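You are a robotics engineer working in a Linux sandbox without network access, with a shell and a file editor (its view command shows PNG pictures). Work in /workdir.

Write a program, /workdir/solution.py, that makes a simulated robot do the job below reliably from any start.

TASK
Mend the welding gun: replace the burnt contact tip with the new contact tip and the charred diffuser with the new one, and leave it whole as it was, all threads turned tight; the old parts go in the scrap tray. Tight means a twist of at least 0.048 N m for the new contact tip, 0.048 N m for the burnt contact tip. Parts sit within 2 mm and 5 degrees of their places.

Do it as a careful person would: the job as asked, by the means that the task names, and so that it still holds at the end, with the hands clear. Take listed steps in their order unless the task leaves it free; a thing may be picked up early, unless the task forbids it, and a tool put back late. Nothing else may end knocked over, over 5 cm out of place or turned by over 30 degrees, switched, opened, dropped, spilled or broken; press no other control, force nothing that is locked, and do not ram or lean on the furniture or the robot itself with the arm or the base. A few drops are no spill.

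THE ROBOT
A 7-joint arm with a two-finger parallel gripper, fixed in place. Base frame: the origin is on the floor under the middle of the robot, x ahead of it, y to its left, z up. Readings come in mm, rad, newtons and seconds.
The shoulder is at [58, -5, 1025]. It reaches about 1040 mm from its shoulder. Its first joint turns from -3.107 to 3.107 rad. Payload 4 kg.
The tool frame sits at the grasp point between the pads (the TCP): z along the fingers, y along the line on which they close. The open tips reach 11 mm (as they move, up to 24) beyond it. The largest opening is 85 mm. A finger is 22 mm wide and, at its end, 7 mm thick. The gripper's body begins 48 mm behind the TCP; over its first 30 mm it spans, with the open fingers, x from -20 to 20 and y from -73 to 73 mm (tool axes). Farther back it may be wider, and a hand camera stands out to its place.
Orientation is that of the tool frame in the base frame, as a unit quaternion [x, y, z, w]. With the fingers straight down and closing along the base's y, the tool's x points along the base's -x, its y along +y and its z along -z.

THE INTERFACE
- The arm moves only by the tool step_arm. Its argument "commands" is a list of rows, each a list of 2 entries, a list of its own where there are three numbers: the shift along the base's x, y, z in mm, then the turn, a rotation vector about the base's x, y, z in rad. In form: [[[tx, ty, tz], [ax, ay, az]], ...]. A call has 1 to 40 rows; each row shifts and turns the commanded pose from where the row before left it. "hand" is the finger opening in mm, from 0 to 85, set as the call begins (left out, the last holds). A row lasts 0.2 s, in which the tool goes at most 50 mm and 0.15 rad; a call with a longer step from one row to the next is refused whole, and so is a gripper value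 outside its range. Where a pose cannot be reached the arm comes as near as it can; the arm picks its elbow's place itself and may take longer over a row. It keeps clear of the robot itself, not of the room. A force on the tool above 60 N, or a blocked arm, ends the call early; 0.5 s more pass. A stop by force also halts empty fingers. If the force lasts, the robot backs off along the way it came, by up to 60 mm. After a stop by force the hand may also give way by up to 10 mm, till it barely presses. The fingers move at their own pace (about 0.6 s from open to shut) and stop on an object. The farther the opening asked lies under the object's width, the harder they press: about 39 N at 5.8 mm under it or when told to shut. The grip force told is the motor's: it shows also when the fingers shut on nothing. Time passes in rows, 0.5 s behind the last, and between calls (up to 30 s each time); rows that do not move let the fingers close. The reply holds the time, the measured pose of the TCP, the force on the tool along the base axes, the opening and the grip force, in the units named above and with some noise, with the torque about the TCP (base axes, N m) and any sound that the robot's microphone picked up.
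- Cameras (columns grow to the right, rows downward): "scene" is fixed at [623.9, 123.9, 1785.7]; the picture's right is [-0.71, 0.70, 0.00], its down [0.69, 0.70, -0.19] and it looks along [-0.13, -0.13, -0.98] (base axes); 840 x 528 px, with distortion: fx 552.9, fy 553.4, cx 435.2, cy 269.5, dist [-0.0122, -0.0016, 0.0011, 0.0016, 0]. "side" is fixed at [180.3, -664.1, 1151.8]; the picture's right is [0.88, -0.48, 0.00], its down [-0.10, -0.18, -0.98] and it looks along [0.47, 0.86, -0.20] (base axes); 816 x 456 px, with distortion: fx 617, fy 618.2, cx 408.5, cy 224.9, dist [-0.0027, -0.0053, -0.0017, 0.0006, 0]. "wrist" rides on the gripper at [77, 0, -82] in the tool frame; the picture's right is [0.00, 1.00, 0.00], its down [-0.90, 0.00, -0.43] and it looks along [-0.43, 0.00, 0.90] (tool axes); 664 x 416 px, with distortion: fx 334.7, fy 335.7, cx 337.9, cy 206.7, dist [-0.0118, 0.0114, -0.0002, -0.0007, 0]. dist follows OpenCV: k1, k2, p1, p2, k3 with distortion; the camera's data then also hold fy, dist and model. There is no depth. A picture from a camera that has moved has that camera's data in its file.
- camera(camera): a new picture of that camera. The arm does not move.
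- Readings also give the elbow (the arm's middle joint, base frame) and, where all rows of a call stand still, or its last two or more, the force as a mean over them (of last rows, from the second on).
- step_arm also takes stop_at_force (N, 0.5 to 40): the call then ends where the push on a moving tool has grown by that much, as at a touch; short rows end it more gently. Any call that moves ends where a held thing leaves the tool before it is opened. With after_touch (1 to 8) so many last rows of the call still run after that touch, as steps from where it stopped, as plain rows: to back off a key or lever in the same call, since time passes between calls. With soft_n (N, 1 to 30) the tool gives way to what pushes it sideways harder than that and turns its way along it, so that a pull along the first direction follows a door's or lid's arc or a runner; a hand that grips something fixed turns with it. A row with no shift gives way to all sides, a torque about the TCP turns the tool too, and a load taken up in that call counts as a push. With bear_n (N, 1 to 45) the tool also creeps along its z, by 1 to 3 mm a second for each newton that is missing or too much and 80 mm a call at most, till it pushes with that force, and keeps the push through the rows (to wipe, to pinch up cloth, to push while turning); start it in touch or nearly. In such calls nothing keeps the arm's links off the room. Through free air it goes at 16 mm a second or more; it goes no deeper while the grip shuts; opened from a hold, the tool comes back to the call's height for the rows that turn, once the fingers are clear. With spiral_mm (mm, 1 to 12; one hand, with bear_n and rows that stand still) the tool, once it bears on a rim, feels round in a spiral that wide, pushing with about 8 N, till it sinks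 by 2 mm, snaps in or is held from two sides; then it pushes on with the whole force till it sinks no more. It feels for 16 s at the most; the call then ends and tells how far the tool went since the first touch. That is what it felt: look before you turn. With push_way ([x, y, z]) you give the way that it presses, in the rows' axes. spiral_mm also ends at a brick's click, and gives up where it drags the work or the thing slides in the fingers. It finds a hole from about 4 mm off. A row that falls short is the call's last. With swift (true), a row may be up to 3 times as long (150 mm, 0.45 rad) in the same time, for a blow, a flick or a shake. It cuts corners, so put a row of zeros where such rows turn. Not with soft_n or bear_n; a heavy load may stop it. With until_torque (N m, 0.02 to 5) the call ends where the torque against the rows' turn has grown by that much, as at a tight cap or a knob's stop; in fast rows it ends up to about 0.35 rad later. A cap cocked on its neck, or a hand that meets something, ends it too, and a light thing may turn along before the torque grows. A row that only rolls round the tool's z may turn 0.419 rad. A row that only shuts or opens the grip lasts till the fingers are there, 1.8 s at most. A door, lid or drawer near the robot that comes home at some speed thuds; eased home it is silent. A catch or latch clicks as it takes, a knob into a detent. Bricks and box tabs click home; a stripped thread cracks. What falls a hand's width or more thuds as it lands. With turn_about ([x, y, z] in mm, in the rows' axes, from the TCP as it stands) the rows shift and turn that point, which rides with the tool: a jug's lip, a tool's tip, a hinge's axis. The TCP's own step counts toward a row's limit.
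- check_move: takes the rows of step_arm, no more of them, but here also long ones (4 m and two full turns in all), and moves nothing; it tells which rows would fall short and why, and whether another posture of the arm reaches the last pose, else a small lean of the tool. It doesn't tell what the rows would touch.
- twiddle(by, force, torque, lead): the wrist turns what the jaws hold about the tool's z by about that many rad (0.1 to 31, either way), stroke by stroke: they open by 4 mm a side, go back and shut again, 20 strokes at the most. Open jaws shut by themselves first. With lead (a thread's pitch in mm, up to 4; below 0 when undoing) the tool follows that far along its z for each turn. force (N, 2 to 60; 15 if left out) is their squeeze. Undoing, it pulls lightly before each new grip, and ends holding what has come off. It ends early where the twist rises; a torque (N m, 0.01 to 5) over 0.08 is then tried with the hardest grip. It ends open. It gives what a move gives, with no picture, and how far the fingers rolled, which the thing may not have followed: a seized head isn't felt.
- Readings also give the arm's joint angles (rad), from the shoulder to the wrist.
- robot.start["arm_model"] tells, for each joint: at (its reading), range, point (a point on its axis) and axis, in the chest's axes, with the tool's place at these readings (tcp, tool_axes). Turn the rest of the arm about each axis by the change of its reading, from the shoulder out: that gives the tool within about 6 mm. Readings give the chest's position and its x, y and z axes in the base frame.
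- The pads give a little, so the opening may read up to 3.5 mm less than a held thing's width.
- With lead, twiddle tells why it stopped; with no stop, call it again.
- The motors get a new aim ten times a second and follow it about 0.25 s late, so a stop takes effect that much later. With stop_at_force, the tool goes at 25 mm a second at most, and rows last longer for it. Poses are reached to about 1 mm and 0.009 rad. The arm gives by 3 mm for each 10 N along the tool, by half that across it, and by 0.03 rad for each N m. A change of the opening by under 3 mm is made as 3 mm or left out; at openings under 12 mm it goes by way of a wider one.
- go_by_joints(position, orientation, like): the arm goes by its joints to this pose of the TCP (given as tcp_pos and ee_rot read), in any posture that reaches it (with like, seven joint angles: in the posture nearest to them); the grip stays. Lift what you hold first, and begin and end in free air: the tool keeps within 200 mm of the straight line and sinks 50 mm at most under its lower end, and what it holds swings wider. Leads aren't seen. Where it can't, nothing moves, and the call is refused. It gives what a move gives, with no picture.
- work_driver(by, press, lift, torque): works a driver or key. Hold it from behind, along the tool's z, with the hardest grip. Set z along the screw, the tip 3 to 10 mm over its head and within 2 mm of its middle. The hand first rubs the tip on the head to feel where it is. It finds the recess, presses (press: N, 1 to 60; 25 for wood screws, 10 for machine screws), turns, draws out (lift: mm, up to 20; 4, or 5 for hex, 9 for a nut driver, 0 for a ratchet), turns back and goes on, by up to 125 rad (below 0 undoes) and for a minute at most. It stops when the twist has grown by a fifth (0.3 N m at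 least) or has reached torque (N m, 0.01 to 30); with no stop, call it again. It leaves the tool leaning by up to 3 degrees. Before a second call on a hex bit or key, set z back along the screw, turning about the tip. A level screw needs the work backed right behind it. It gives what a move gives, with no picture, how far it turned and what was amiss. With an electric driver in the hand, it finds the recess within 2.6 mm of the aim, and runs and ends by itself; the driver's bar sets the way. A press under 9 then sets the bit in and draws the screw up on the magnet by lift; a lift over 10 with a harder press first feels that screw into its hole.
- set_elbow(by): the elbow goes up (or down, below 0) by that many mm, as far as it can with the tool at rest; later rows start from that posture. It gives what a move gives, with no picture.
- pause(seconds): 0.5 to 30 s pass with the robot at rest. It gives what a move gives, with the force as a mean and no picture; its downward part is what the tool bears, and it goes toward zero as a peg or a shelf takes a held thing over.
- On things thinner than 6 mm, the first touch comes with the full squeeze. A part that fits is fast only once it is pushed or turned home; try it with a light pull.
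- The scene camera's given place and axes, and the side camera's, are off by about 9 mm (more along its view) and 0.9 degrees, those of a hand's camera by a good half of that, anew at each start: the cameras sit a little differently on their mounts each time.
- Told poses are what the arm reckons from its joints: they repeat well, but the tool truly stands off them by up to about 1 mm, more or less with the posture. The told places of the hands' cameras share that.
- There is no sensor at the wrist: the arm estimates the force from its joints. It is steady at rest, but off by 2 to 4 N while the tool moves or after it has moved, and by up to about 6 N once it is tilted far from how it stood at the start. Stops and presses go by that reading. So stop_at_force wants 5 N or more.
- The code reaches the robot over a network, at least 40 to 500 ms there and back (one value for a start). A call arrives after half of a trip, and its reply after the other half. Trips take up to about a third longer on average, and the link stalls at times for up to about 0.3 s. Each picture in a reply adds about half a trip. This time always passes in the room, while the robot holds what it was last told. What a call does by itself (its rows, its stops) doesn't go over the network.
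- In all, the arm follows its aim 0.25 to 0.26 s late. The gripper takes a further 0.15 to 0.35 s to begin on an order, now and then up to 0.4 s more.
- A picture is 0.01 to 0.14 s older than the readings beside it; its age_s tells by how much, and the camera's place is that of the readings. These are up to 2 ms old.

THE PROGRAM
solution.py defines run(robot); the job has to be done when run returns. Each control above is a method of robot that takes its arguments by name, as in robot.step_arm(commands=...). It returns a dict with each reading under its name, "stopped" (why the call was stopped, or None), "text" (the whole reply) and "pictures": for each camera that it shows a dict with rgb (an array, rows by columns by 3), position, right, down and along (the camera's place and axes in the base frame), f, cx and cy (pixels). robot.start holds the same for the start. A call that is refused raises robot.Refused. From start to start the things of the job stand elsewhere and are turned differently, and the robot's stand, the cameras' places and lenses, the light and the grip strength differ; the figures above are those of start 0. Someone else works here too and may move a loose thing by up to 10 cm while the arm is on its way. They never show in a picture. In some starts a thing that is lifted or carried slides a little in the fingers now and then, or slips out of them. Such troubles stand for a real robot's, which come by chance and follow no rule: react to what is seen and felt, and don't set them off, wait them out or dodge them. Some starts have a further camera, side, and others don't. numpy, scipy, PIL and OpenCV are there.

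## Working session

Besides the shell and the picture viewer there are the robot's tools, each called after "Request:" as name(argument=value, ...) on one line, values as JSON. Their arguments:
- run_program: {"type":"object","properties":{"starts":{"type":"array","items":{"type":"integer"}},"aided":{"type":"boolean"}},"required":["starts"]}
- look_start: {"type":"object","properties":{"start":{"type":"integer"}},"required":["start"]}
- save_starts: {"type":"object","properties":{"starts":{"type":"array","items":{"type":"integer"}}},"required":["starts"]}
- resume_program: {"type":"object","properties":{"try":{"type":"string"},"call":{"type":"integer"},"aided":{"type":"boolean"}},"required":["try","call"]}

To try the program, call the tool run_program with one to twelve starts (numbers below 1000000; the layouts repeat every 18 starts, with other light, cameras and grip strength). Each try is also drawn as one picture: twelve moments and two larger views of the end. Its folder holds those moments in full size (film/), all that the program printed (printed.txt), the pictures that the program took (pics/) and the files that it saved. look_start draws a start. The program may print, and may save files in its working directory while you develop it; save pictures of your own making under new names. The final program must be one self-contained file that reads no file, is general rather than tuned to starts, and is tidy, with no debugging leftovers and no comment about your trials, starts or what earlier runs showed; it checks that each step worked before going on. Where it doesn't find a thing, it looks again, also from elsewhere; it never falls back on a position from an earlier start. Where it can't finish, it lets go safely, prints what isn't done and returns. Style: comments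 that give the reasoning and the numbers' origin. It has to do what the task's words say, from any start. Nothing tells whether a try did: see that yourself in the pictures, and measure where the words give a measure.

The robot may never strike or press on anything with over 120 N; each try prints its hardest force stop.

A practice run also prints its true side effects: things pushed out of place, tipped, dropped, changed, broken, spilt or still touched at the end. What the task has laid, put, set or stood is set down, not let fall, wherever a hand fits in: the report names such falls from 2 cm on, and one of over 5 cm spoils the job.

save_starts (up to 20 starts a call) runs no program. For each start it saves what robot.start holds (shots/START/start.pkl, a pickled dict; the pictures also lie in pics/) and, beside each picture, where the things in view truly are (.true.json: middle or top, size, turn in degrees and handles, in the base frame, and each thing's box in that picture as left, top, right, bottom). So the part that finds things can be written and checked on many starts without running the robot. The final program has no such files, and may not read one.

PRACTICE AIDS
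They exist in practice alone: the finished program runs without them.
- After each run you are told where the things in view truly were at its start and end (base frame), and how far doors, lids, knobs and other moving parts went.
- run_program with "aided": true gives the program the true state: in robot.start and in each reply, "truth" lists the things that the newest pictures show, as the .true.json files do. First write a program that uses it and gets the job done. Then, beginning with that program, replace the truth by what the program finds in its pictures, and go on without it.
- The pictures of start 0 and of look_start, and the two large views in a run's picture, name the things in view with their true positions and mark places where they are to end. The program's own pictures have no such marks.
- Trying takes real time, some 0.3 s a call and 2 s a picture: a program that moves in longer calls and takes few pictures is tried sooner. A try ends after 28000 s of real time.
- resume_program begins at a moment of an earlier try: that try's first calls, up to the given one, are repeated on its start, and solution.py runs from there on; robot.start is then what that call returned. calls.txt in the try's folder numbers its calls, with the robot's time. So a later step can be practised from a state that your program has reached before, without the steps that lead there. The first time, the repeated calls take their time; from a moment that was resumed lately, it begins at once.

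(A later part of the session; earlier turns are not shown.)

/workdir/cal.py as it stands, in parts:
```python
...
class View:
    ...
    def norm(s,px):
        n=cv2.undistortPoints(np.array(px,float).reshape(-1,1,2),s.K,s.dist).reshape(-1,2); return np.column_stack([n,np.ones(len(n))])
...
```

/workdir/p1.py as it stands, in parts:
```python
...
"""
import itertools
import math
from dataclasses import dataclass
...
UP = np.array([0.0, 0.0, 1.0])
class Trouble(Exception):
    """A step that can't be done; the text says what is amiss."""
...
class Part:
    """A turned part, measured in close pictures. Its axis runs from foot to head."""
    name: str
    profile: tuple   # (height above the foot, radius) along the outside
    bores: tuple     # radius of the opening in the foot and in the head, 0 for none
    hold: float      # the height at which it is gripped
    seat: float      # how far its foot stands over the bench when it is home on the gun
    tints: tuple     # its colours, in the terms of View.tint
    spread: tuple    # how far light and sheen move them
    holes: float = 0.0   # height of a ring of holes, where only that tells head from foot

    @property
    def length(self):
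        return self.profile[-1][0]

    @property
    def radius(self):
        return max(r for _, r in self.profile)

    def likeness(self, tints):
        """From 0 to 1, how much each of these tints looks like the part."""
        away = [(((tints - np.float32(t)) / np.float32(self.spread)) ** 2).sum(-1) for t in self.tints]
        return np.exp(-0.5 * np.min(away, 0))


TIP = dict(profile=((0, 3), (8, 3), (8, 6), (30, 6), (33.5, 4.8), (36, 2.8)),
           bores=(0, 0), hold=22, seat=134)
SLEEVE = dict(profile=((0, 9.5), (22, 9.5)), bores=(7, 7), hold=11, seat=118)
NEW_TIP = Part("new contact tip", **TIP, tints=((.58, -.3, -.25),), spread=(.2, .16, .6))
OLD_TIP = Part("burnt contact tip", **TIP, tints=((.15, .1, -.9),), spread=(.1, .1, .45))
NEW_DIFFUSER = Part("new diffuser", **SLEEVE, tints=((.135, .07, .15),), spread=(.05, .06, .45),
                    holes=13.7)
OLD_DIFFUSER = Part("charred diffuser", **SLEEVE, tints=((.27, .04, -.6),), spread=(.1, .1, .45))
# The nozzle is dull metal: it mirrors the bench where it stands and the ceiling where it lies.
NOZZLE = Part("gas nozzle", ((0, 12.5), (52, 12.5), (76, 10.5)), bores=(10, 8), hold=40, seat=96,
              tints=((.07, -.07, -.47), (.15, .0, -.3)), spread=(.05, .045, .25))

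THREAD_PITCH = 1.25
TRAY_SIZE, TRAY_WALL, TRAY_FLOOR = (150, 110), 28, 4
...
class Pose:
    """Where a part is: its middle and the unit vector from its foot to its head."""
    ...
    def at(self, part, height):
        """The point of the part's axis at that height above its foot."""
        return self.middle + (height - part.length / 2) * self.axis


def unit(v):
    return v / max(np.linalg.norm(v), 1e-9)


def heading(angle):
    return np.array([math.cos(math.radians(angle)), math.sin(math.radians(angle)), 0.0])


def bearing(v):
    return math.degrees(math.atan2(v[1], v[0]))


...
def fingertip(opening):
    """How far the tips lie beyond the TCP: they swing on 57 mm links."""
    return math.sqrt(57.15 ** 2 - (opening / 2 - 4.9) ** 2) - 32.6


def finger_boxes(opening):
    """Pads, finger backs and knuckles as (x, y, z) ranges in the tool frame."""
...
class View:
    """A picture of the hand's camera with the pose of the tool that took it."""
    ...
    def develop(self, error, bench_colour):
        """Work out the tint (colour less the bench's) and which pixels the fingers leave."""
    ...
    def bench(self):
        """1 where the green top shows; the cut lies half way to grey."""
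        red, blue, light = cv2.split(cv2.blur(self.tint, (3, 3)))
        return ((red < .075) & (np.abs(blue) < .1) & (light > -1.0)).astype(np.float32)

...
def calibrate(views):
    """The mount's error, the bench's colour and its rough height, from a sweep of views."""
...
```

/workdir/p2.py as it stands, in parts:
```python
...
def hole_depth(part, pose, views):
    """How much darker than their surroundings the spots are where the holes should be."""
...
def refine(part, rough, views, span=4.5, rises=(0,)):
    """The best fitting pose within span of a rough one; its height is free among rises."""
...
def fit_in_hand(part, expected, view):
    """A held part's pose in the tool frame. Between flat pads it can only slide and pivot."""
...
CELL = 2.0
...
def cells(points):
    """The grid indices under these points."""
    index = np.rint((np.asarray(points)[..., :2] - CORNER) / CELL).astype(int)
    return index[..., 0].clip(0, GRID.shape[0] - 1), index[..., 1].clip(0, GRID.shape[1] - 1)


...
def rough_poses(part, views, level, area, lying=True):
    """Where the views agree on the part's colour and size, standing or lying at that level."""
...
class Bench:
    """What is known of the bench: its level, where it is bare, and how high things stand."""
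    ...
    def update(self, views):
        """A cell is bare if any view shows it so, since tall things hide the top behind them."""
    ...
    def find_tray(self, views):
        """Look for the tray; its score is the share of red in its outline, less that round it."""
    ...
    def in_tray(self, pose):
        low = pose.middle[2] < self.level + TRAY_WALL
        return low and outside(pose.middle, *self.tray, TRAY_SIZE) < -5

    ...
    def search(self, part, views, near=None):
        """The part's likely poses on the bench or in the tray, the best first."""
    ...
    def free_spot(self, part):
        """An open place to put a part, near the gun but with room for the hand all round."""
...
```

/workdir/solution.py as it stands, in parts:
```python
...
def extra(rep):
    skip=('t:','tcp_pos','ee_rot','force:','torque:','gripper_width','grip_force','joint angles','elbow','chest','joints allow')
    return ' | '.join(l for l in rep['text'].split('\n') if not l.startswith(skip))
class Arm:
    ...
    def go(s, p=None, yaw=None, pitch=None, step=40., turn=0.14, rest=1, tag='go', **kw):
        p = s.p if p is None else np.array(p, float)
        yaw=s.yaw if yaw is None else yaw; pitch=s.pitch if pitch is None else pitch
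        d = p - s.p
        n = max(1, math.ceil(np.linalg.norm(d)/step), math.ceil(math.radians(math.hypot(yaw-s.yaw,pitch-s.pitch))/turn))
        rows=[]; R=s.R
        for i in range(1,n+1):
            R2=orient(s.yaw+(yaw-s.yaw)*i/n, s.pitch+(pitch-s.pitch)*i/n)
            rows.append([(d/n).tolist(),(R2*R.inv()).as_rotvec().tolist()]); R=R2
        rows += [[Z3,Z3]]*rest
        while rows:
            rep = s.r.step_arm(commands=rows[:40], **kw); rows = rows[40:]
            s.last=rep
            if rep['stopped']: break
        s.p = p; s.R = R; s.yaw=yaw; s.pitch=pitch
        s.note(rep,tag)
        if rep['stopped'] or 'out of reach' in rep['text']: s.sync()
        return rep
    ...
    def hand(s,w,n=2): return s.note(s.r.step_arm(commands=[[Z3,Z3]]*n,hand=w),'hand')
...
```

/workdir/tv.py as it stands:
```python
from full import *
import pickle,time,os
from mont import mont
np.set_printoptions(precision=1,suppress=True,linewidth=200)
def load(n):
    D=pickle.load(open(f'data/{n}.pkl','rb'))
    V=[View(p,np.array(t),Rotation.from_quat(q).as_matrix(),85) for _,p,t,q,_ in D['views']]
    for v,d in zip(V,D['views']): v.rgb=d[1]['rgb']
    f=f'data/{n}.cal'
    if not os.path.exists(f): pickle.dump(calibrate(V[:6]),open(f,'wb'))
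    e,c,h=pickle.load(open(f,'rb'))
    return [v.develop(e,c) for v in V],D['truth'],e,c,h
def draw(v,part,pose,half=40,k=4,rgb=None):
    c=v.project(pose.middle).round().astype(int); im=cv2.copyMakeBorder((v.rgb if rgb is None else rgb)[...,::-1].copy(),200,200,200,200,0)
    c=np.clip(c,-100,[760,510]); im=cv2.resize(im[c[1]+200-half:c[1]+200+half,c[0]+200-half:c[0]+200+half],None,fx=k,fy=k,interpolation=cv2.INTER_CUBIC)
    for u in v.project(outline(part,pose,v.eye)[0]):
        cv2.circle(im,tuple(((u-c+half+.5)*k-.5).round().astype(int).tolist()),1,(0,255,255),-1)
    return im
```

```bash
cd /workdir
python3 - <<'E'
s=open('p1.py').read()
s=s.replace('''    seat: float      # how far its foot stands over the bench when it is home on the gun
''','''    seat: float      # how far its foot stands over the bench when it is home on the gun
    travel: float    # how far it has to rise from there to be free of the gun
    started: float   # up to how far over its seat it is properly on, if not yet home
    bare_foot: float   # how much of its foot the fingers must leave free to put it on
''')
s=s.replace('''           bores=(0, 0), hold=22, seat=134)''','''           bores=(0, 0), hold=22, seat=134, travel=8, started=7, bare_foot=6.5)''')
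s=s.replace('''SLEEVE = dict(profile=((0, 9.5), (22, 9.5)), bores=(7, 7), hold=11, seat=118)''','''SLEEVE = dict(profile=((0, 9.5), (22, 9.5)),
              bores=(7, 7), hold=11, seat=118, travel=24, started=4, bare_foot=-12)''')
s=s.replace('''NOZZLE = Part("gas nozzle", ((0, 12.5), (52, 12.5), (76, 10.5)), bores=(10, 8), hold=40, seat=96,
''','''NOZZLE = Part("gas nozzle", profile=((0, 12.5), (52, 12.5), (76, 10.5)),
              bores=(10, 8), hold=40, seat=96, travel=74, started=18, bare_foot=0,
''')
s=s.replace("import itertools\n","import functools\nimport itertools\n")
s=s.replace('''        """1 where the green top shows; the cut lies half way to grey."""
        red, blue, light = cv2.split(cv2.blur(self.tint, (3, 3)))
        return ((red < .075) & (np.abs(blue) < .1) & (light > -1.0)).astype(np.float32)''','''        """1 where the green top shows; the cuts lie half way to grey and to the nozzle's olive."""
        red, blue, light = cv2.split(cv2.blur(self.tint, (3, 3)))
        return ((red < .075) & (red - blue < .085) & (blue < .1) & (light > -1.0)).astype(np.float32)''')
open('p1.py','w').write(s)
E
cat > p3.py <<'E'


# -------------------------------------------------------------------- the arm

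STILL = [[0, 0, 0], [0, 0, 0]]
WIDE = 85


class Slip(Exception):
    """The part is not in the fingers, or not where it was seen: it has to be found anew."""


@dataclass
class Stance:
    """A pose of the tool, with its fingers closing level.

    The camera is on the side opposite to yaw. Pitch leans the fingers away from the
    camera's side, so -90 is a level hand with the camera on top. Yaw is not wrapped:
    the last joint can't turn round and round.
    """
    position: np.ndarray
    yaw: float
    pitch: float = 0.0

    @functools.cached_property
    def tool(self):
        ahead = heading(self.yaw)
        cos, sin, _ = heading(self.pitch)
        return np.column_stack([-cos * ahead - sin * UP, heading(self.yaw + 90), sin * ahead - cos * UP])

    @classmethod
    def putting(cls, in_tool, at, yaw, pitch):
        """The stance that brings a point of the tool frame to a point of the room."""
        return cls(at - cls(at, yaw, pitch).tool @ in_tool, yaw, pitch)

    def raised(self, by):
        return Stance(self.position + by * UP, self.yaw, self.pitch)

    def place(self, points):
        return self.position + points @ self.tool.T

    def in_room(self, held):
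        return Pose(self.place(held.middle), self.tool @ held.axis)

    def in_hand(self, pose):
        """A part's pose in the tool frame once the pads have centred it between them."""
        flat = np.array([1, 0, 1])
        return Pose((pose.middle - self.position) @ self.tool * flat, unit(pose.axis @ self.tool * flat))


def lean(held):
    """How far a held part's head is turned from the wrist toward the camera's side.

    Pitching the tool by as much the other way stands the part upright.
    """
    return math.degrees(math.atan2(held.axis[0], -held.axis[2]))


def wrap(angle):
    return (angle + 180) % 360 - 180


def line(corners):
    """Stances along these corners, near enough together for a row each (150 mm a second)."""
    way = [corners[0]]
    for a, b in zip(corners, corners[1:]):
        shift, yaw, pitch = b.position - a.position, b.yaw - a.yaw, b.pitch - a.pitch
        count = max(math.ceil(max(np.linalg.norm(shift) / 30, math.hypot(yaw, pitch) / 7)), 1)
        way += [Stance(a.position + t * shift, a.yaw + t * yaw, a.pitch + t * pitch)
                for t in np.arange(1, count + 1) / count]
    return way


class Arm:
    """The robot's calls, with the newest readings and what the fingers hold."""

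    def __init__(self, robot):
        self.robot, self.reading = robot, robot.start
        self.shoulder = np.array(robot.start["chest position"]) + [60, 0, 0]
        self.part = self.held = None     # the part in the fingers, its pose in the tool frame
        self.meant_yaw = 0.0

    @property
    def position(self):
        return np.array(self.reading["tcp_pos"], float)

    @property
    def tool(self):
        return Rotation.from_quat(self.reading["ee_rot"]).as_matrix()

    @property
    def opening(self):
        return self.reading["gripper_width"]

    @property
    def stance(self):
        tool = self.tool
        yaw = bearing(tool[:, 1]) - 90
        pitch = math.degrees(math.atan2(tool[:, 2] @ heading(yaw), -tool[2, 2]))
        # With the fingers about straight down, the last joint tells the whole turns.
        wound = self.middle_yaw(self.position) + math.degrees(self.reading["joint angles"][6])
        near = wound if abs(pitch) < 10 else self.meant_yaw
        return Stance(self.position, near + wrap(yaw - near), pitch)

    def middle_yaw(self, position):
        """The yaw at which the last joint is in the middle of its range."""
        return bearing(position - self.shoulder) + 180

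    def reaches(self, stance):
        """The wrist, 310 mm behind the TCP, gets 735 mm from the shoulder at the most."""
        return 300 < np.linalg.norm(stance.position - 310 * stance.tool[:, 2] - self.shoulder) < 728

    def call(self, control, **arguments):
        self.reading = getattr(self.robot, control)(**arguments)
        if self.part and ("left the tool" in self.reading["text"] or self.opening < self.part.radius):
            self.part = self.held = None
            raise Slip
        return self.reading

    def rows(self, way):
        """Rows from the measured pose on, so that no error of an earlier move is kept."""
        rows, position, tool = [], self.position, self.tool
        for stance in way:
            turn = Rotation.from_matrix(stance.tool @ tool.T).as_rotvec()
            rows.append([(stance.position - position).tolist(), turn.tolist()])
            position, tool = stance.position, stance.tool
        return rows

    def can_follow(self, way):
        if not all(map(self.reaches, way)):
            return False
        coarse = way[::-1][::len(way) // 40 + 1][::-1]
        return "fall short" not in self.robot.check_move(commands=self.rows(coarse))["text"]

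    def follow(self, way):
        """Go along stances through free air. A call turns less than half a turn."""
        for first in range(0, len(way), 24):
            stretch = way[first:first + 24]
            self.meant_yaw = stretch[len(stretch) // 2].yaw
            self.call("step_arm", commands=self.rows(stretch) + [STILL])
            self.meant_yaw = stretch[-1].yaw
            if np.linalg.norm(self.position - stretch[-1].position) > 15:
                raise Trouble(f"the arm was held up on its way ({self.reading['stopped']})")

    def settle(self, stance):
        """Go the last bit to a stance; the joints stick by up to 1 mm, so it may take some nudges."""
        for _ in range(4):
            turn = Rotation.from_matrix(stance.tool @ self.tool.T).magnitude()
            if np.abs(stance.position - self.position).max() < 0.45 and turn < 0.008:
                break
            self.follow(line([self.stance, stance])[1:])

    def rise(self, by, step=10, **options):
        """Straight up, or down if below 0, with no correction that might push sideways."""
        count = min(math.ceil(abs(by) / step) or 1, 39)
        return self.call("step_arm", commands=[[[0, 0, by / count], [0, 0, 0]]] * count + [STILL], **options)

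    def feel_down(self, height):
        """Lower the TCP to that height or to a touch; 7 N is safely over the reading's drift."""
        self.rise(height - self.position[2], step=4, stop_at_force=7)

    def bear_down(self, force, **options):
        return self.call("step_arm", commands=[STILL] * 8, bear_n=force, push_way=[0, 0, -1], **options)

    def set_hand(self, opening):
        self.call("step_arm", commands=[STILL] * 2, hand=opening)

    def grip(self, part, pose):
        self.set_hand(0)
        if abs(self.opening - 2 * part.radius) > 3.5:
            raise Slip
        self.part, self.held = part, self.stance.in_hand(pose)

    def release(self):
        """Let go and say where the part was left."""
        part, pose = self.part, self.stance.in_room(self.held)
        self.part = self.held = None
        self.set_hand(finger_gap(part))
        return pose

    def view(self):
        picture = self.robot.camera(camera="wrist")["pictures"]["wrist"]
        return View(picture, self.position, self.tool, self.opening)


def finger_gap(part):
    """The opening to go over a part: 7 mm to spare on either side."""
    return 2 * part.radius + 14


# ------------------------------------------------------------------- planning

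# The rest of the hand as (x, y, z) ranges in the tool frame, measured in side views:
# links, knuckles, palm, plug, camera, camera housing, wrist.
BODY_BOXES = (((-18, 18), (-55, 55), (-50, -28)), ((-20, 20), (-73, 73), (-100, -48)),
              ((-37, 37), (-37, 37), (-170, -100)), ((-53, -30), (-17, 17), (-118, -83)),
              ((37, 98), (-17, 17), (-118, -80)), ((33, 78), (-45, 45), (-167, -137)),
              ((-46, 46), (-46, 46), (-360, -170)))


def box_points(box, spacing):
    """Points all over the faces of a box."""
    ticks = [np.linspace(low, high, math.ceil((high - low) / spacing) + 1) for low, high in box]
    points = np.array(list(itertools.product(*ticks)))
    return points[np.isclose(points[:, :, None], box).any((1, 2))]


@functools.cache
def hand_points(*openings):
    """The hand's surface in the tool frame, with its fingers at each of these openings."""
    fingers = [box_points(box, 8) for opening in openings for box in finger_boxes(opening)]
    return np.concatenate(fingers + [box_points(box, 16) for box in BODY_BOXES])


def part_points(part, held):
    r = part.radius
    across, side, height = box_points(((-r, r), (-r, r), (0, part.length)), 8).T[:, :, None]
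    return held.at(part, height) + across * np.cross(held.axis, [0, 1, 0]) + side * [0, 1, 0]


def widened(heights, margin):
    return maximum_filter(heights, 2 * round(margin / CELL) + 1)


def sunk(points, heights):
    """How far the worst of these points lies under the heights."""
    return (heights[cells(points)] - points[:, 2]).max()


class Room:
    """Judges how closely points come to what stands on the bench."""

    def __init__(self, heights):
        self.maps = [(widened(heights, margin), cost) for margin, cost in ((0, 25), (2, 8), (6, 2), (12, 0))]

    def cost(self, points):
        cost = math.inf
        for heights, price in self.maps:
            if sunk(points, heights) > -1:
                break
            cost = price
        return cost


def ranked(options):
    """The stances of (cost, stance) pairs, cheapest first, one for each way of turning the tool."""
    best = {}
    for cost, stance in sorted(options, key=lambda option: option[0]):
        if cost < math.inf:
            best.setdefault((round(stance.yaw), round(stance.pitch)), stance)
    return list(best.values())


class Planner:
    """Chooses stances and ways that keep the hand, and what it holds, off everything else."""

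    def __init__(self, arm, bench):
        self.arm, self.bench = arm, bench

    def yaws(self, position, angles=range(0, 360, 15)):
        """These angles as yaws within the last joint's range, each with a small cost for the turn."""
        middle, now = self.arm.middle_yaw(position), self.arm.stance.yaw
        yaws = [middle + wrap(angle - middle) for angle in angles]
        return [(yaw, abs(yaw - now) / 200 + max(abs(yaw - middle) - 130, 0) / 10)
                for yaw in yaws if abs(yaw - middle) < 172]

    def clear_heights(self, without=None):
        """What the hand stays over in travel: 16 mm covers the corners that the lagging arm cuts."""
        return widened(self.bench.heights(without), 16) + 16

    def go(self, stances, lift=0.0, opening=None):
        """Travel to `lift` over the first of these stances that the arm can reach, and return it."""
        arm = self.arm
        points = hand_points(round(arm.opening), opening or round(arm.opening))
        if arm.part:
            points = np.concatenate([points, part_points(arm.part, arm.held)])
        start, heights = arm.stance, self.clear_heights(arm.part)
        for stance in stances[:12]:
            goal = stance.raised(lift)
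            # Far out the arm can't rise much, so it may have to draw in to turn the hand.
            for corners in ([start, goal], [start, self.drawn_in(start), self.drawn_in(goal), goal]):
                way = self.over(corners, points, heights)
                if arm.can_follow(way + [stance]):
                    arm.follow(way)
                    if opening and abs(arm.opening - opening) > 3:
                        arm.set_hand(opening)
                    return stance
        return None

    def drawn_in(self, stance):
        out = (stance.position - self.arm.shoulder) * [1, 1, 0]
        return Stance(stance.position - unit(out) * max(np.linalg.norm(out) - 520, 0), stance.yaw, stance.pitch)

    @staticmethod
    def over(corners, points, heights):
        """The way along the corners, lifted in one arch that is no higher than it has to be."""
        straight = line(corners)
        low = np.array([stance.position[2] for stance in straight])
        high = low + maximum_filter([max(sunk(s.place(points), heights), 0.0) for s in straight], 3)
        arch = np.minimum(np.maximum.accumulate(high), np.maximum.accumulate(high[::-1])[::-1])
        lifted = [stance.raised(by) for stance, by in zip(straight, arch - low)]
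        # A corner that comes twice is a row of rest, which keeps the ends of the way upright.
        return line([corners[0], lifted[0], *lifted, lifted[-1], corners[-1]])[1:]

    def lookouts(self, point, distance, unlike=None):
        """Stances with a free view of a point, and 30 degrees from the view `unlike`, if given."""
        arm = self.arm
        points = hand_points(round(arm.opening) if arm.part else WIDE)
        heights, clear, options = self.bench.heights(arm.part), self.clear_heights(arm.part), []
        for (yaw, cost), pitch, back in itertools.product(self.yaws(point, range(0, 360, 30)),
                                                          (0, -25, 25), (0, 25, 50, 100, 150)):
            stance = Stance.putting([0, 0, distance + back], point, yaw, pitch)
            sight = unit(stance.place(View.LENS_AT) - point)
            if unlike is not None and sight @ unit(unlike.eye - point) > math.cos(math.radians(30)):
                continue
            hidden = sunk(point + np.arange(45, 150, 5)[:, None] * sight, heights) > 0
            if arm.reaches(stance.raised(20)) and sunk(stance.place(points), clear) <= 0:
                options.append((cost + back / 10 + abs(pitch) / 4 + 30 * hidden, stance))
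        return ranked(options)

    def grips(self, part, pose, for_gun):
        """Stances to take a part. With for_gun, those from which it can go right on come first."""
        on_gun = self.bench.on_gun(pose)
        room = Room(self.bench.heights(without=part, torch=not on_gun))
        points, tip = hand_points(finger_gap(part), 2 * part.radius), fingertip(2 * part.radius)
        hold = pose.at(part, part.hold)
        # The fingertips stay 2 mm over what the part rests on.
        spare = hold[2] - pose.middle[2] + (part.length / 2 if pose.standing else part.radius) - 2
        angles = range(0, 360, 15) if pose.standing else bearing(pose.axis) + np.array([0, 180])
        pitches = [0] if on_gun else [0, -12, 12, -24, 24, -35, 35, -45, 45]
        options = []
        for (yaw, turn_cost), pitch, across, deepest in itertools.product(
                self.yaws(hold, angles), pitches, [0] if on_gun else [0, -4, 4, -8, 8], (8, 0)):
            cos, sin, _ = heading(pitch)
            depth = min(deepest, (spare - 11 * abs(sin) + across * sin) / cos)
            stance = Stance.putting([across, 0, tip - depth], hold, yaw, pitch)
            held = stance.in_hand(pose)
            cost = turn_cost + abs(pitch) / 6 + abs(across) / 2 + self.hold_cost(part, held, for_gun)
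            if cost < math.inf and self.arm.reaches(stance.raised(hover(part, pose, stance))):
                options.append((cost + room.cost(stance.place(points)), stance))
        return ranked(options)

    @staticmethod
    def hold_cost(part, held, for_gun):
        """Low where the pads cover much of the part's full width, and can put it on the gun."""
        tip = fingertip(2 * part.radius)
        full = [height for height, radius in part.profile if radius == part.radius]
        x, _, z = held.at(part, np.arange(full[0], full[-1], 0.5)[:, None]).T
        covered = 0.5 * ((np.abs(x) < 11) & (z < tip - 1) & (z > tip - 37)).sum()
        if covered < 5:
            return math.inf
        cost = max(18 - covered, 0)
        if for_gun and not ready_for_gun(part, held):
            # It will have to be laid down first, which takes a hand within 50 degrees of upright.
            cost += 60 if abs(lean(held)) < 140 else math.inf
        return cost

    def on_seat(self):
        """Stances that hold the part upright on its seat."""
        arm, seat = self.arm, self.bench.seat(self.arm.part)
        room = Room(self.bench.heights(without=arm.part, torch=False))
        points, options = hand_points(finger_gap(arm.part)), []
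        for yaw, cost in self.yaws(seat.middle):
            stance = Stance.putting(arm.held.middle, seat.middle, yaw, -lean(arm.held))
            # The arm is neither folded nor stretched with its wrist 580 mm from the shoulder.
            strain = abs(np.linalg.norm(stance.place(np.array([0, 0, -310])) - arm.shoulder) - 580) / 20
            options.append((cost + strain + 3 * room.cost(stance.place(points)), stance))
        return ranked(options)

    def at_rest(self, spot, for_gun):
        """Stances that rest the held part on a spot; with for_gun, so that a better grip can follow."""
        arm, part = self.arm, self.arm.part
        room, points = Room(self.bench.heights(without=part)), hand_points(finger_gap(part), 2 * part.radius)
        options = []
        for (yaw, cost), tilt in itertools.product(self.yaws(spot), (0, 90, -90, 180)):
            pitch = wrap(tilt - lean(arm.held))
            middle = spot + UP * (part.radius if tilt % 180 else part.length / 2)
            stance = Stance.putting(arm.held.middle, middle, yaw, pitch)
            # Where the fingers would touch first, the part is let down the last few mm.
            drop = max(spot[2] + 1.5 - stance.place(points)[:, 2].min(), 0)
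            axis = stance.tool @ arm.held.axis
            awkward = axis[2] < -0.7 or axis @ unit(arm.shoulder - spot) > 0.7
            if abs(pitch) < 55 and drop < 12:
                cost += abs(pitch) / 6 + 3 * drop + room.cost(stance.raised(drop).place(points))
                options.append((cost + 100 * (for_gun and awkward), stance.raised(drop)))
        return ranked(options)


def ready_for_gun(part, held):
    """Whether a hand that holds the part so can put it on: not from below, nor by its foot."""
    corners = np.array([[x, 0, fingertip(2 * part.radius)] for x in (-11, 11)])
    return -40 < lean(held) < 105 and ((corners - held.at(part, 0)) @ held.axis).min() > part.bare_foot


def hover(part, pose, stance):
    """How far over a grip the fingertips are 20 mm clear of the part's top."""
    top = pose.middle[2] + (part.length / 2 if pose.standing else part.radius)
    return top + 20 - stance.place(hand_points(finger_gap(part)))[:, 2].min()


# -------------------------------------------------------------------- the job

def stances(*rows):
    return [Stance(np.array([x, y, 1090.0]), yaw, pitch) for x, y, yaw, pitch in rows]


# Two tours high over the bench, on which every part of it is seen from several sides.
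TOURS = (stances((500, -120, 90, -20), (500, 100, 90, 0), (560, -60, 180, -20),
                 (540, 240, 180, -30), (480, 330, 270, -20), (500, 100, 270, 0)),
         stances((380, -330, 60, -15), (600, -200, 130, -30), (400, -40, 180, -10), (620, 60, 180, -40),
                 (400, 250, 200, -10), (560, 380, 240, -30), (380, 440, 300, -15)))
SURE = 0.3      # the score from which a close look is believed
TRIES = 8


class Job:
    def __init__(self, robot):
        self.arm = Arm(robot)
        self.bench = self.planner = self.calibration = None

    # ---- looking

    def look(self):
        return self.arm.view().develop(*self.calibration)

    def tour(self, stops):
        """Raw views from the stops of a tour, beginning at its nearer end."""
        arm, views = self.arm, []
        for stop in stops if arm.stance.yaw < 180 else stops[::-1]:
            if self.planner:
                self.planner.go([stop], opening=WIDE)
            else:
                arm.follow(line([arm.stance, stop])[1:])
            views.append(arm.view())
        return views

    def look_over(self, stops):
        views = [view.develop(*self.calibration) for view in self.tour(stops)]
        self.bench.update(views)
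        self.bench.find_tray(views)
        return views

    def look_close(self, point, count=2):
        """Views of a point from different sides."""
        views = []
        for _ in range(count):
            if self.planner.go(self.planner.lookouts(point, 60, views[-1] if views else None), opening=WIDE):
                views.append(self.look())
        return views

    def unfold(self):
        """Bring the arm into its plain posture, elbow up and wrist untwisted, if it is not."""
        arm, joints = self.arm, self.arm.reading["joint angles"]
        if abs(joints[2]) > 0.9 or abs(joints[4]) > 0.9:
            stop = min(TOURS[0], key=lambda stop: abs(stop.yaw - arm.stance.yaw) + 9 * abs(stop.pitch))
            turn = math.radians(stop.yaw - arm.middle_yaw(stop.position))
            arm.call("go_by_joints", position=stop.position.tolist(),
                     orientation=Rotation.from_matrix(stop.tool).as_quat().tolist(),
                     like=[math.radians(bearing(stop.position - arm.shoulder)), 0.4, 0, 1.2, 0, 1.5, turn])

    def survey(self):
        """Calibrate the camera, then find the gun and measure it closely."""
        self.arm.set_hand(WIDE)
        self.unfold()
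        views, trouble = [], None
        for stops in TOURS:
            views += self.tour(stops)
            try:
                error, colour, level = calibrate(views)
                self.calibration = error, colour
                self.find_gun(views, level)
                break
            except Trouble as amiss:
                trouble = amiss
        else:
            raise trouble
        self.bench.find_tray(views)
        for part in (NEW_TIP, NEW_DIFFUSER):
            for pose in self.bench.search(part, views)[:1]:
                self.bench.parts[part] = pose

    def find_gun(self, views, level):
        bench = Bench(views, level)
        nozzles = [refine(NOZZLE, rough, views, span=21, rises=(-3, 0, 3))
                   for rough in rough_poses(NOZZLE, views, level + NOZZLE.seat, bench.top, lying=False)]
        nozzle = max(nozzles, key=lambda pose: pose.score, default=None)
        if nozzle is None or nozzle.score < 0.2:
            raise Trouble("the gun can't be found")
        bench.find_gun(nozzle.middle)
        self.bench, self.planner = bench, Planner(self.arm, bench)
        close = self.look_close(nozzle.middle + 20 * UP, count=3)
        nozzle = refine(NOZZLE, nozzle, close, rises=np.arange(-4.5, 5, 1.5))
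        if nozzle.score < SURE:
            raise Trouble("the gun's nozzle can't be made out")
        # The seated nozzle gives the bench's level better than the far views do.
        bench.level = nozzle.at(NOZZLE, 0)[2] - NOZZLE.seat
        bench.find_gun(nozzle.middle)
        bench.parts.update({part: bench.seat(part) for part in (NOZZLE, OLD_TIP, OLD_DIFFUSER)})

    def inspect(self, part, rough):
        """The part's pose from close views of where it is thought to be, or None."""
        bench = self.bench
        bench.parts[part] = rough
        views = self.look_close(rough.middle)
        if not views:
            return None
        bench.update(views)
        bench.find_tray(views)
        if bench.on_gun(rough):
            poses = [refine(part, bench.seat(part), views, span=1.5, rises=np.arange(-3, part.travel + 3, 1.5))]
        else:
            poses = bench.search(part, views, near=rough.middle)
        return poses[0] if poses and poses[0].score > SURE else None

    def guesses(self, part):
        """Where to look for a part: where it was last, then wherever the tours show its like."""
        if part in self.bench.parts:
            yield self.bench.parts[part]
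        for stops in TOURS:
            self.bench.parts.pop(part, None)
            tried = []
            for pose in self.bench.search(part, self.look_over(stops)):
                if len(tried) < 3 and pose.score > 0.15 and all(
                        np.linalg.norm(pose.middle - other) > 50 for other in tried):
                    tried.append(pose.middle)
                    yield pose

    def locate(self, part):
        for rough in self.guesses(part):
            pose = self.inspect(part, rough)
            if pose:
                self.bench.parts[part] = pose
                return pose
        self.bench.parts.pop(part, None)
        raise Trouble(f"the {part.name} can't be found")

    def locate_tray(self):
        """Look for the tray where it was, then all over: it may have been moved."""
        bench = self.bench
        if bench.tray and self.planner.go(self.planner.lookouts(bench.tray[0], 170)):
            if bench.find_tray([self.look()]):
                return
        for stops in TOURS:
            if bench.find_tray(self.look_over(stops)):
                return
        raise Trouble("the scrap tray can't be found")

    # ---- handling

    def go_round(self, part, pose, for_gun=False):
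        """Bring the open fingers down round a part; returns its pose as last seen."""
        arm, grips = self.arm, self.planner.grips(part, pose, for_gun)
        lift = hover(part, pose, grips[0]) if grips else 0
        grip = self.planner.go(grips, lift, finger_gap(part))
        if not grip:
            raise Trouble(f"the hand can't get at the {part.name}")
        if not self.bench.on_gun(pose):
            # A last look from right over it shows whether it has rolled or been moved since.
            seen = refine(part, pose, [self.look()], span=3)
            if seen.score < SURE:
                raise Slip
            turn = 0 if pose.standing else wrap(bearing(seen.axis) - bearing(pose.axis))
            grip = Stance.putting(grip.in_hand(pose).middle, seen.middle, grip.yaw + turn, grip.pitch)
            pose = seen
        arm.settle(grip.raised(lift))
        arm.feel_down(grip.position[2])
        if arm.position[2] > grip.position[2] + 3:
            arm.feel_down(grip.position[2])      # the force's drift alone doesn't stop it twice
        if arm.position[2] > grip.position[2] + 3:
            raise Slip
        arm.settle(grip)
        return pose

    def take(self, part, pose, for_gun=False):
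        """Grip a part and lift it clear of the gun or of what it rests on."""
        arm, on_gun = self.arm, self.bench.on_gun(pose)
        if on_gun:
            pose = Pose(np.r_[self.bench.gun[0][:2], pose.middle[2]], UP)
        arm.grip(part, self.go_round(part, pose, for_gun))
        if on_gun and part in (OLD_TIP, NEW_TIP):
            self.unscrew()
        arm.rise(part.travel + 12 if on_gun else 15, step=8)

    def unscrew(self):
        """The thread is four turns long; a call does two and a half."""
        arm = self.arm
        part, held, arm.part = arm.part, arm.held, None     # the fingers open between strokes
        for _ in range(3):
            if "come off" in arm.call("twiddle", by=-31, force=60, lead=-THREAD_PITCH)["text"]:
                return arm.grip(part, arm.stance.in_room(held))
        raise Slip

    def carry(self, choices, lift):
        """Carry the held part to `lift` over one of the stances that choices() gives.

        There the hand is turned and shifted by as much as the part has slid in the
        fingers. Returns the stance that is left to go down to, or None.
        """
        arm = self.arm
        for _ in range(3):
            stance = self.planner.go(choices(), lift)
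            if not stance:
                return None
            before, seen = arm.held, fit_in_hand(arm.part, arm.held, self.look())
            if seen.score > SURE / 2:
                arm.held = seen
            turn = wrap(lean(before) - lean(arm.held))
            if abs(turn) < 8:
                stance = Stance.putting(arm.held.middle, stance.place(before.middle), stance.yaw, stance.pitch + turn)
                arm.settle(stance.raised(lift))
                return stance
        return None

    def let_go(self):
        """Open the fingers and draw them up clear of the part."""
        arm, part = self.arm, self.arm.part
        pose = self.bench.parts[part] = arm.release()
        arm.rise(hover(part, pose, arm.stance))

    def put_down(self, spot, for_gun=False):
        """Lower the held part on to a spot until it touches, and let go."""
        arm = self.arm
        stance = self.carry(lambda: self.planner.at_rest(spot, for_gun), lift=20)
        if not stance:
            raise Trouble(f"the {arm.part.name} can't be put down")
        for _ in range(2):
            arm.feel_down(stance.position[2] - 8)
            if arm.position[2] < stance.position[2] + 5:
                break
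        self.let_go()

    def park(self):
        self.put_down(self.bench.free_spot(self.arm.part), for_gun=True)

    def put_in_tray(self):
        """Each old part has its own half of the tray, so that neither is set on the other."""
        self.locate_tray()
        middle, angle = self.bench.tray
        others = [pose.middle for part, pose in self.bench.parts.items()
                  if part != self.arm.part and self.bench.in_tray(pose)]
        spots = [middle + side * heading(angle) + TRAY_FLOOR * UP for side in (-28, 28)]
        self.put_down(max(spots, key=lambda spot: min((np.linalg.norm(spot - other) for other in others),
                                                      default=-np.linalg.norm(spot - self.arm.position))))

    def put_on(self):
        """Set the held part on the gun. If the grip won't do for that, it is laid down instead."""
        arm, part = self.arm, self.arm.part
        for _ in range(2):
            lift = part.travel + 16
            stance = ready_for_gun(part, arm.held) and self.carry(self.planner.on_seat, lift)
            if not stance:
                break
            if self.feel_on(part, stance):
                return self.let_go()
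            arm.rise(stance.position[2] + lift - arm.position[2])
        self.park()

    def feel_on(self, part, seated):
        """Lower a part toward the stance in which it is seated, feeling round where it is caught."""
        arm = self.arm
        for attempt in range(3):
            arm.feel_down(seated.position[2] - 4)
            # A tip sinks only 3 mm into its bore, too little to tell by height alone.
            if part is not NEW_TIP and arm.position[2] < seated.position[2] + part.started:
                arm.bear_down(12 if part is NOZZLE else 5)
                return True
            felt = arm.bear_down(8, spiral_mm=4 + attempt)["text"]
            if part is NEW_TIP and "it sank" in felt:
                return True
        return False

    def screw_tight(self, pose):
        """Turn the tip down until a fresh grip gets it no further.

        0.12 N m is two and a half times what counts as tight; the thread bears over 0.2.
        """
        arm = self.arm
        self.go_round(NEW_TIP, Pose(np.r_[self.bench.gun[0][:2], pose.middle[2]], UP))
        tight = False
        for _ in range(5):
            reply = arm.call("twiddle", by=31, force=30, torque=0.12, lead=THREAD_PITCH)
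            tight = "rose to the torque" in reply["text"] and abs(reply["fingers rolled"]) < 0.5
            if tight:
                break
        arm.set_hand(finger_gap(NEW_TIP))
        arm.rise(45)
        return tight

    def press_home(self, pose):
        """Press on the nozzle's rim with shut fingertips: its catch takes more than a grip holds."""
        arm, rim = self.arm, self.bench.seat(NOZZLE).at(NOZZLE, NOZZLE.length)
        lift = pose.at(NOZZLE, NOZZLE.length)[2] - rim[2] + 12
        home = self.planner.go([Stance.putting([0, 0, fingertip(0)], rim, yaw, 0)
                                for yaw, _ in sorted(self.planner.yaws(rim), key=lambda yaw: yaw[1])], lift)
        if not home:
            raise Trouble("the hand can't get over the nozzle")
        arm.set_hand(0)
        arm.settle(home.raised(lift))
        arm.feel_down(home.position[2] - 2)
        heard = ""
        for force in (25, 35, 45, 45):
            heard += arm.bear_down(force)["text"]
            if "snap" in heard:
                break
        arm.rise(50)
        return "snap" in heard or arm.position[2] - 50 < home.position[2] + 1.5

    # ---- the steps

    def lost(self, part):
        """After a slip, note where to look first and let whatever fell come to rest."""
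        arm, bench = self.arm, self.bench
        fingers = arm.stance.place(np.array([0, 0, 20]))
        if bench.on_gun(Pose(fingers, UP)):
            bench.parts[part] = bench.seat(part)
        else:
            bench.parts[part] = Pose(np.r_[fingers[:2], bench.level + part.length / 2], UP)
        arm.set_hand(finger_gap(part))
        arm.call("pause", seconds=2)

    def remove(self, part, put, is_there):
        """Take a part off the gun and put it away, until a look shows that it is there."""
        pose = self.bench.parts[part] if self.bench.on_gun(self.bench.parts[part]) else self.locate(part)
        for _ in range(TRIES):
            if is_there(pose):
                return
            try:
                self.take(part, pose)
                put()
            except Slip:
                self.lost(part)
            pose = self.locate(part)
        raise Trouble(f"the {part.name} can't be put away")

    def install(self, part, fasten=None):
        """Put a part on the gun and fasten it, until a look shows that it is home."""
        fast, fastenings = not fasten, 0
        for _ in range(TRIES + 2):
            pose = self.locate(part)
            gap = pose.middle[2] - self.bench.seat(part).middle[2] if self.bench.on_gun(pose) else math.inf
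            if fast and gap < 1.7:
                return
            try:
                if fasten and gap < part.started + 2 and fastenings < 2:
                    fastenings += 1
                    fast = fasten(pose)
                else:
                    fast, fastenings = not fasten, 0
                    self.take(part, pose, for_gun=True)
                    self.put_on()
            except Slip:
                self.lost(part)
        raise Trouble(f"the {part.name} won't go home")

    def scrap(self, part):
        self.remove(part, self.put_in_tray, lambda pose: self.bench.tray and self.bench.in_tray(pose))

    def steps(self):
        return [("find the gun", self.survey),
                ("take off the nozzle",
                 lambda: self.remove(NOZZLE, self.park, lambda pose: not self.bench.on_gun(pose))),
                ("scrap the burnt tip", lambda: self.scrap(OLD_TIP)),
                ("scrap the charred diffuser", lambda: self.scrap(OLD_DIFFUSER)),
                ("put on the new diffuser", lambda: self.install(NEW_DIFFUSER)),
                ("screw in the new tip", lambda: self.install(NEW_TIP, self.screw_tight)),
                ("press the nozzle home", lambda: self.install(NOZZLE, self.press_home)),
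                ("see that the old parts are still in the tray",
                 lambda: [self.scrap(part) for part in (OLD_TIP, OLD_DIFFUSER)])]

    def withdraw(self):
        """Set down whatever is still held, and take the hand up and away from the work."""
        arm = self.arm
        if arm.part:
            try:
                self.park()
            except Trouble:
                arm.feel_down(arm.position[2] - 150)
                self.let_go()
            except Slip:
                pass
        if self.planner:
            self.planner.go([Stance(TOURS[0][1].position, yaw) for yaw in (arm.stance.yaw, 180)], opening=WIDE)


def run(robot):
    job = Job(robot)
    steps = job.steps()
    for number, (_, step) in enumerate(steps):
        try:
            step()
        except (Trouble, robot.Refused) as trouble:
            print(f"Stopped: {trouble}. Not done: " + "; ".join(name for name, _ in steps[number:]) + ".")
            break
    else:
        print("The gun is mended and the old parts are in the scrap tray.")
    try:
        job.withdraw()
    except (Trouble, Slip, robot.Refused) as trouble:
        print(f"The hand could not be drawn back: {trouble}.")
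E
cat > dev.py <<'E'


# ======================= development harness (not part of the final program)
import pickle, time, traceback
np.set_printoptions(precision=1, suppress=True, linewidth=200)
REC = []; T = {}; _run = run
def _extra(rep):
    skip=('t:','tcp_pos','ee_rot','force:','torque:','gripper_width','grip_force','joint angles','elbow','chest','joints allow','mean force')
    return ' | '.join(l for l in rep['text'].split('\n') if not l.startswith(skip))
class Spy:
    def __init__(s, r): s.r = r; s.start = r.start; s.Refused = r.Refused; s.n = 0; s.t = 0; s.low = 1e9
    def __getattr__(s, name):
        def f(**kw):
            rep = getattr(s.r, name)(**kw); s.n += 1
            for t in rep.get('truth', []):
                if 'centre' in t: T[t['name']] = t
            if name == 'camera':
                s.pic = rep['pictures']['wrist']; s.truth = rep.get('truth')
            elif name == 'check_move':
                if 'fall short' in rep['text']: print('      check:', rep['text'][:150])
            else:
                s.t = rep['t']; e = _extra(rep); s.low = min(s.low, rep['elbow'][2])
                if e or name != 'step_arm' or 'bear_n' in kw:
                    print('   #%d %.0fs %s' % (s.n, s.t, name), {k: v for k, v in kw.items() if k not in ('commands', 'push_way', 'like', 'orientation')}, rep['tcp_pos'], 'F', rep['force'], 'w', rep['gripper_width'], e.replace('the force on the tool changed by as much as was asked; the commanded pose now lies on the row\'s line, as far along as the tool got','touch').replace('; the commanded pose is now the measured one','')[:260])
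            return rep
        return f
def _err(part, pose):
    t = T.get(part.name)
    return '' if t is None else ' err %s tilt %s' % (pose.middle - t['centre'], t['tilt'])
def _wrap(owner, name, after=None, before=None):
    f = owner[name] if isinstance(owner, dict) else getattr(owner, name)
    def g(*a, **k):
        if before: before(*a, **k)
        r = f(*a, **k)
        if after: after(r, *a, **k)
        return r
    if isinstance(owner, dict): owner[name] = g
    else: setattr(owner, name, g)
def _view(v, arm):
    v.n = len(REC); p = dict(SPY.pic); p['rgb'] = cv2.imencode('.png', p['rgb'])[1]
    REC.append(dict(pic=p, tcp=v.tcp, tool=v.tool, opening=v.opening, truth=SPY.truth, call=SPY.n, part=arm.part and arm.part.name, held=arm.held and (arm.held.middle, arm.held.axis)))
LOG = []
_wrap(Arm, 'view', _view)
def _search(r, b, part, views, near=None):
    print('   search', part.name, [v.n for v in views], [(p.middle.round().tolist(), 'S%d' % p.axis[2] if p.standing else 'L%.0f' % bearing(p.axis), round(p.score, 2)) for p in r[:3]].__repr__().replace('np.float64',''), 'holes %.2f/%.2f' % (hole_depth(part, r[0], views), hole_depth(part, Pose(r[0].middle, -r[0].axis), views)) if r and part.holes else '')
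    LOG.append(('search', part.name, [v.n for v in views], near, b.level, b.gun, b.tray, [(p.middle, p.axis, p.score) for p in r]))
_wrap(Bench, 'search', _search)
def _refine(r, part, rough, views, span=4.5, rises=(0,)):
    if span in (1.5, 3, 4.5):
        print('   refine', part.name, [v.n for v in views], r.middle, 'd', r.middle - rough.middle, '%.2f' % r.score, _err(part, r))
        LOG.append(('refine', part.name, [v.n for v in views], (rough.middle, rough.axis), span, rises, (r.middle, r.axis, r.score)))
_wrap(globals(), 'refine', _refine)
def _hand(r, part, exp, v):
    print('   in hand', part.name, v.n, 'exp', exp.middle, '%.1f' % lean(exp), 'got', r.middle, '%.1f %.2f' % (lean(r), r.score), 'true', (T[part.name]['centre'] - v.tcp) @ v.tool if part.name in T else '', T.get(part.name, {}).get('tilt', ''))
    LOG.append(('hand', part.name, v.n, (exp.middle, exp.axis), (r.middle, r.axis, r.score)))
_wrap(globals(), 'fit_in_hand', _hand)
_wrap(Job, 'inspect', lambda r, j, part, rough: print('  inspect', part.name, '->', r and (r.middle, '%.2f' % r.score, _err(part, r))))
_wrap(Arm, 'grip', lambda r, a, part, pose: print('  grip', part.name, a.position, 'yaw %.0f pitch %.0f w %.1f f %.0f' % (a.stance.yaw, a.stance.pitch, a.opening, a.reading['grip_force']), a.held.middle, '%.0f' % lean(a.held)))
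_wrap(Job, 'carry', lambda r, j, *a, **k: print('  carry ->', r and (r.position, round(r.yaw), round(r.pitch)), np.round(j.arm.reading['joint angles'], 1)))
for _n in ('survey', 'take', 'park', 'put_in_tray', 'put_on', 'screw_tight', 'press_home', 'lost', 'remove', 'install', 'withdraw', 'look_over'):
    _wrap(Job, _n, before=lambda j, *a, _n=_n, **k: print('%s #%d %.0fs' % (_n.upper() if _n in ('lost','look_over') else _n, SPY.n, SPY.t), *[x.name for x in a if isinstance(x, Part)]))
_init = Job.__init__
def _jinit(s, r):
    global JOB
    _init(s, r); JOB = s
Job.__init__ = _jinit
def run(robot):
    global SPY
    SPY = Spy(robot); t0 = time.process_time()
    try:
        _run(SPY)
    finally:
        b = JOB.bench
        pickle.dump(dict(rec=REC, log=LOG, cal=JOB.calibration, bench=b and (b.level, b.gun, b.tray)), open('rec.pkl', 'wb'))
        print('calls', SPY.n, 'pics', len(REC), 'cpu %.0f' % (time.process_time() - t0), 'lowest elbow', SPY.low)
E
cat > mk.sh <<'E'
cat p1.py p2.py p3.py > full.py
cat full.py dev.py $1 > solution.py
E
sh mk.sh; python3 -c "import solution"; rm data/*.cal; python3 t3.py | cut -c1-230 | head -8
```

```text
18 N [-0.2 -0.1  0.4] [38.  7.  2.  2.] [-0.1 -0.1  0.7] 0.41 89 tray True [0. 2.] 1.0 | [ 0.8 -0.   0.7] 1 [45. 17. 17.] | [-1.  -0.5  0.7] 1.0 [34. 24. 22.] 7s
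19 N [-0.6 -0.2  0.4] [42.  9.  6.  2.] [-0.   0.1  0.7] 0.46 89 tray True [-1.  1.] 2.0 | [-0.4  0.1  0.7] 1 [61. 49. 49.] | [ 0.1 -0.2  0.7] 1.0 [54. 28. 23.] 7s
20 N [-0.4  0.4 -0.1] [46.  7.  6.  2.] [-0.   0.3  1. ] 0.44 90 tray True [-3.  3.] 0.0 | [0.3 1.  1. ] 0 [57. 33. 33.] | [0.  1.4 1. ] 1.0 [48. 26. 23.] 7s
21 N [-0.2  1.   0.2] [40. 11.  3.  2.] [-0.   0.8  1.2] 0.38 89 tray True [0. 6.] -2.0 | [0.4 2.  1.2] -1 [55. 45. 45.] | [2.6 2.4 1.2] 1.0 [49. 31. 24.] 7s
22 N [ 0.4  0.7 -0.5] [42.  5.  4.  3.] [0.2 0.1 0.8] 0.41 88 tray True [1. 5.] 0.0 | [0.3 0.9 0.8] -1 [57. 31. 29.] | [0.4 0.9 0.8] -1.0 [46. 27. 25.] 7s
23 N [ 0.3 -0.1  0.8] [41. 13.  8.  7.] [0.1 0.2 1.5] 0.44 89 tray True [-1.  6.] -1.0 | [1.2 0.2 1.5] -1 [53. 31. 13.] | [0.8 0.8 1.5] 1.0 [46. 28. 26.] 7s
24 N [-0.9  0.8  0.5] [41.  7.  7.  1.] [-0.7  0.4  1.2] 0.43 90 tray True [-2.  2.] 0.0 | [-0.5  1.3  1.2] 0 [61. 46. 46.] | [ 0.2 -0.4  1.2] 1.0 [44. 31. 24.] 7s
25 N [-1.  -1.8  0.8] [38.  2.  2.  0.] [-0.3 -1.3  0.2] 0.43 90 tray True [-4. -1.] 2.0 | [-1.4 -3.3  0.2] 1 [58. 40. 40.] | [-1.  -2.9  0.2] 1.0 [42. 26. 25.] 6s
```

Request:
run_program(starts=[19], aided=true)

```text
start 19: the program ran to its end; ended at 405 s after 165 calls; force stops 0; side effects: none; picture: runs/016_start19/film.png
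truly, at the start (base frame, mm): new diffuser middle [469.0, 187.0, 751.0], turned -17.0 degrees; new contact tip middle [563.0, -20.0, 746.0], turned 77.0 degrees; gas nozzle middle [630.0, 150.0, 874.0], turned -90.0 degrees; burnt contact tip middle [630.0, 150.0, 892.0], turned -90.0 degrees; scrap tray top [473.0, 341.0, 744.0], turned -82.0 degrees; scrap tray middle [473.0, 341.0, 754.0], turned -82.0 degrees
truly, at the end (base frame, mm): new diffuser middle [469.0, 187.0, 751.0], turned -17.0 degrees; new contact tip middle [563.0, -20.0, 746.0], turned 77.0 degrees; gas nozzle middle [500.0, 97.0, 778.0], turned -90.0 degrees; burnt contact tip middle [467.0, 367.0, 762.0], turned -122.0 degrees; charred diffuser middle [630.0, 150.0, 869.0], turned -91.0 degrees; scrap tray top [473.0, 341.0, 744.0], turned -82.0 degrees; scrap tray middle [473.0, 341.0, 754.0], turned -82.0 degrees
has come off its thread and is still held
  grip burnt contact tip [629.6 149.6 923.1] yaw 370 pitch 1 w 12.0 f 44 [ 0.1  0.  20.2] -0
put_in_tray #64 228s
   in hand burnt contact tip 13 exp [ 0.1  0.  20.2] -0.3 got [-0.4  0.  20.9] 0.5 0.13 true [-0.5 -0.2 21.4] 1
  carry -> (array([467.1, 367.6, 782.8]), 330, 0) [ 0.5  0.9 -0.5  1.4  0.4  0.9  1.6]
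   #72 238s step_arm {'stop_at_force': 7} [467.0, 367.5, 783.5] F [1.6, -0.2, 1.3] w 12.0 stopped in row 7: touch
   search burnt contact tip [14, 15] [([378.0, 337.0, 747.0], 'L91', (0.23)), ([510.0, 416.0, 763.0], 'S-1', (0.06)), ([415.0, 402.0, 763.0], 'S1', (0.05))] 
  inspect burnt contact tip -> None
LOOK_OVER #81 249s
   search burnt contact tip [16, 17, 18, 19, 20, 21] [([624.0, 392.0, 747.0], 'L-88', (0.35)), ([468.0, 187.0, 759.0], 'S1', (0.33)), ([619.0, 352.0, 759.0], 'S1', (0.27))] 
   search burnt contact tip [22, 23] [([630.0, 422.0, 747.0], 'L73', (0.22)), ([641.0, 445.0, 747.0], 'L48', (0.2)), ([628.0, 370.0, 747.0], 'L-6', (0.2))] 
  inspect burnt contact tip -> None
   search burnt contact tip [24, 25] [([380.0, 207.0, 747.0], 'L89', (0.14)), ([466.0, 191.0, 747.0], 'L76', (0.11)), ([472.0, 191.0, 759.0], 'S1', (0.09))] 
  inspect burnt contact tip -> None
   search burnt contact tip [26, 27] [([663.0, 478.0, 747.0], 'L51', (0.19)), ([728.0, 548.0, 759.0], 'S-1', (0.19)), ([674.0, 488.0, 759.0], 'S1', (0.19))] 
  inspect burnt contact tip -> None
LOOK_OVER #120 319s
   search burnt contact tip [28, 29, 30, 31, 32, 33, 34] [([621.0, 369.0, 747.0], 'L73', (0.3)), ([469.0, 187.0, 759.0], 'S1', (0.29)), ([469.0, 187.0, 759.0], 'S1', (0.29))] 
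   search burnt contact tip [35, 36] [([625.0, 410.0, 747.0], 'L83', (0.26)), ([631.0, 377.0, 759.0], 'S1', (0.22)), ([628.0, 420.0, 759.0], 'S1', (0.21))] 
  inspect burnt contact tip -> None
   search burnt contact tip [37, 38] [([374.0, 100.0, 759.0], 'S1', (0.25)), ([378.0, 100.0, 747.0], 'L83', (0.24)), ([469.0, 187.0, 759.0], 'S1', (0.18))] 
  inspect burnt contact tip -> None
   search burnt contact tip [39, 40] [([714.0, 539.0, 759.0], 'S1', (0.17)), ([699.0, 522.0, 759.0], 'S1', (0.17)), ([679.0, 499.0, 747.0], 'L-132', (0.17))] 
  inspect burnt contact tip -> None
Stopped: the burnt contact tip can't be found. Not done: scrap the burnt tip; scrap the charred diffuser; put on the new diffuser; screw in the new tip; press the nozzle home; see that the old parts are still in the tray.
withdraw #163 398s
calls 165 pics 41 cpu 28 lowest elbow 1113.0
```

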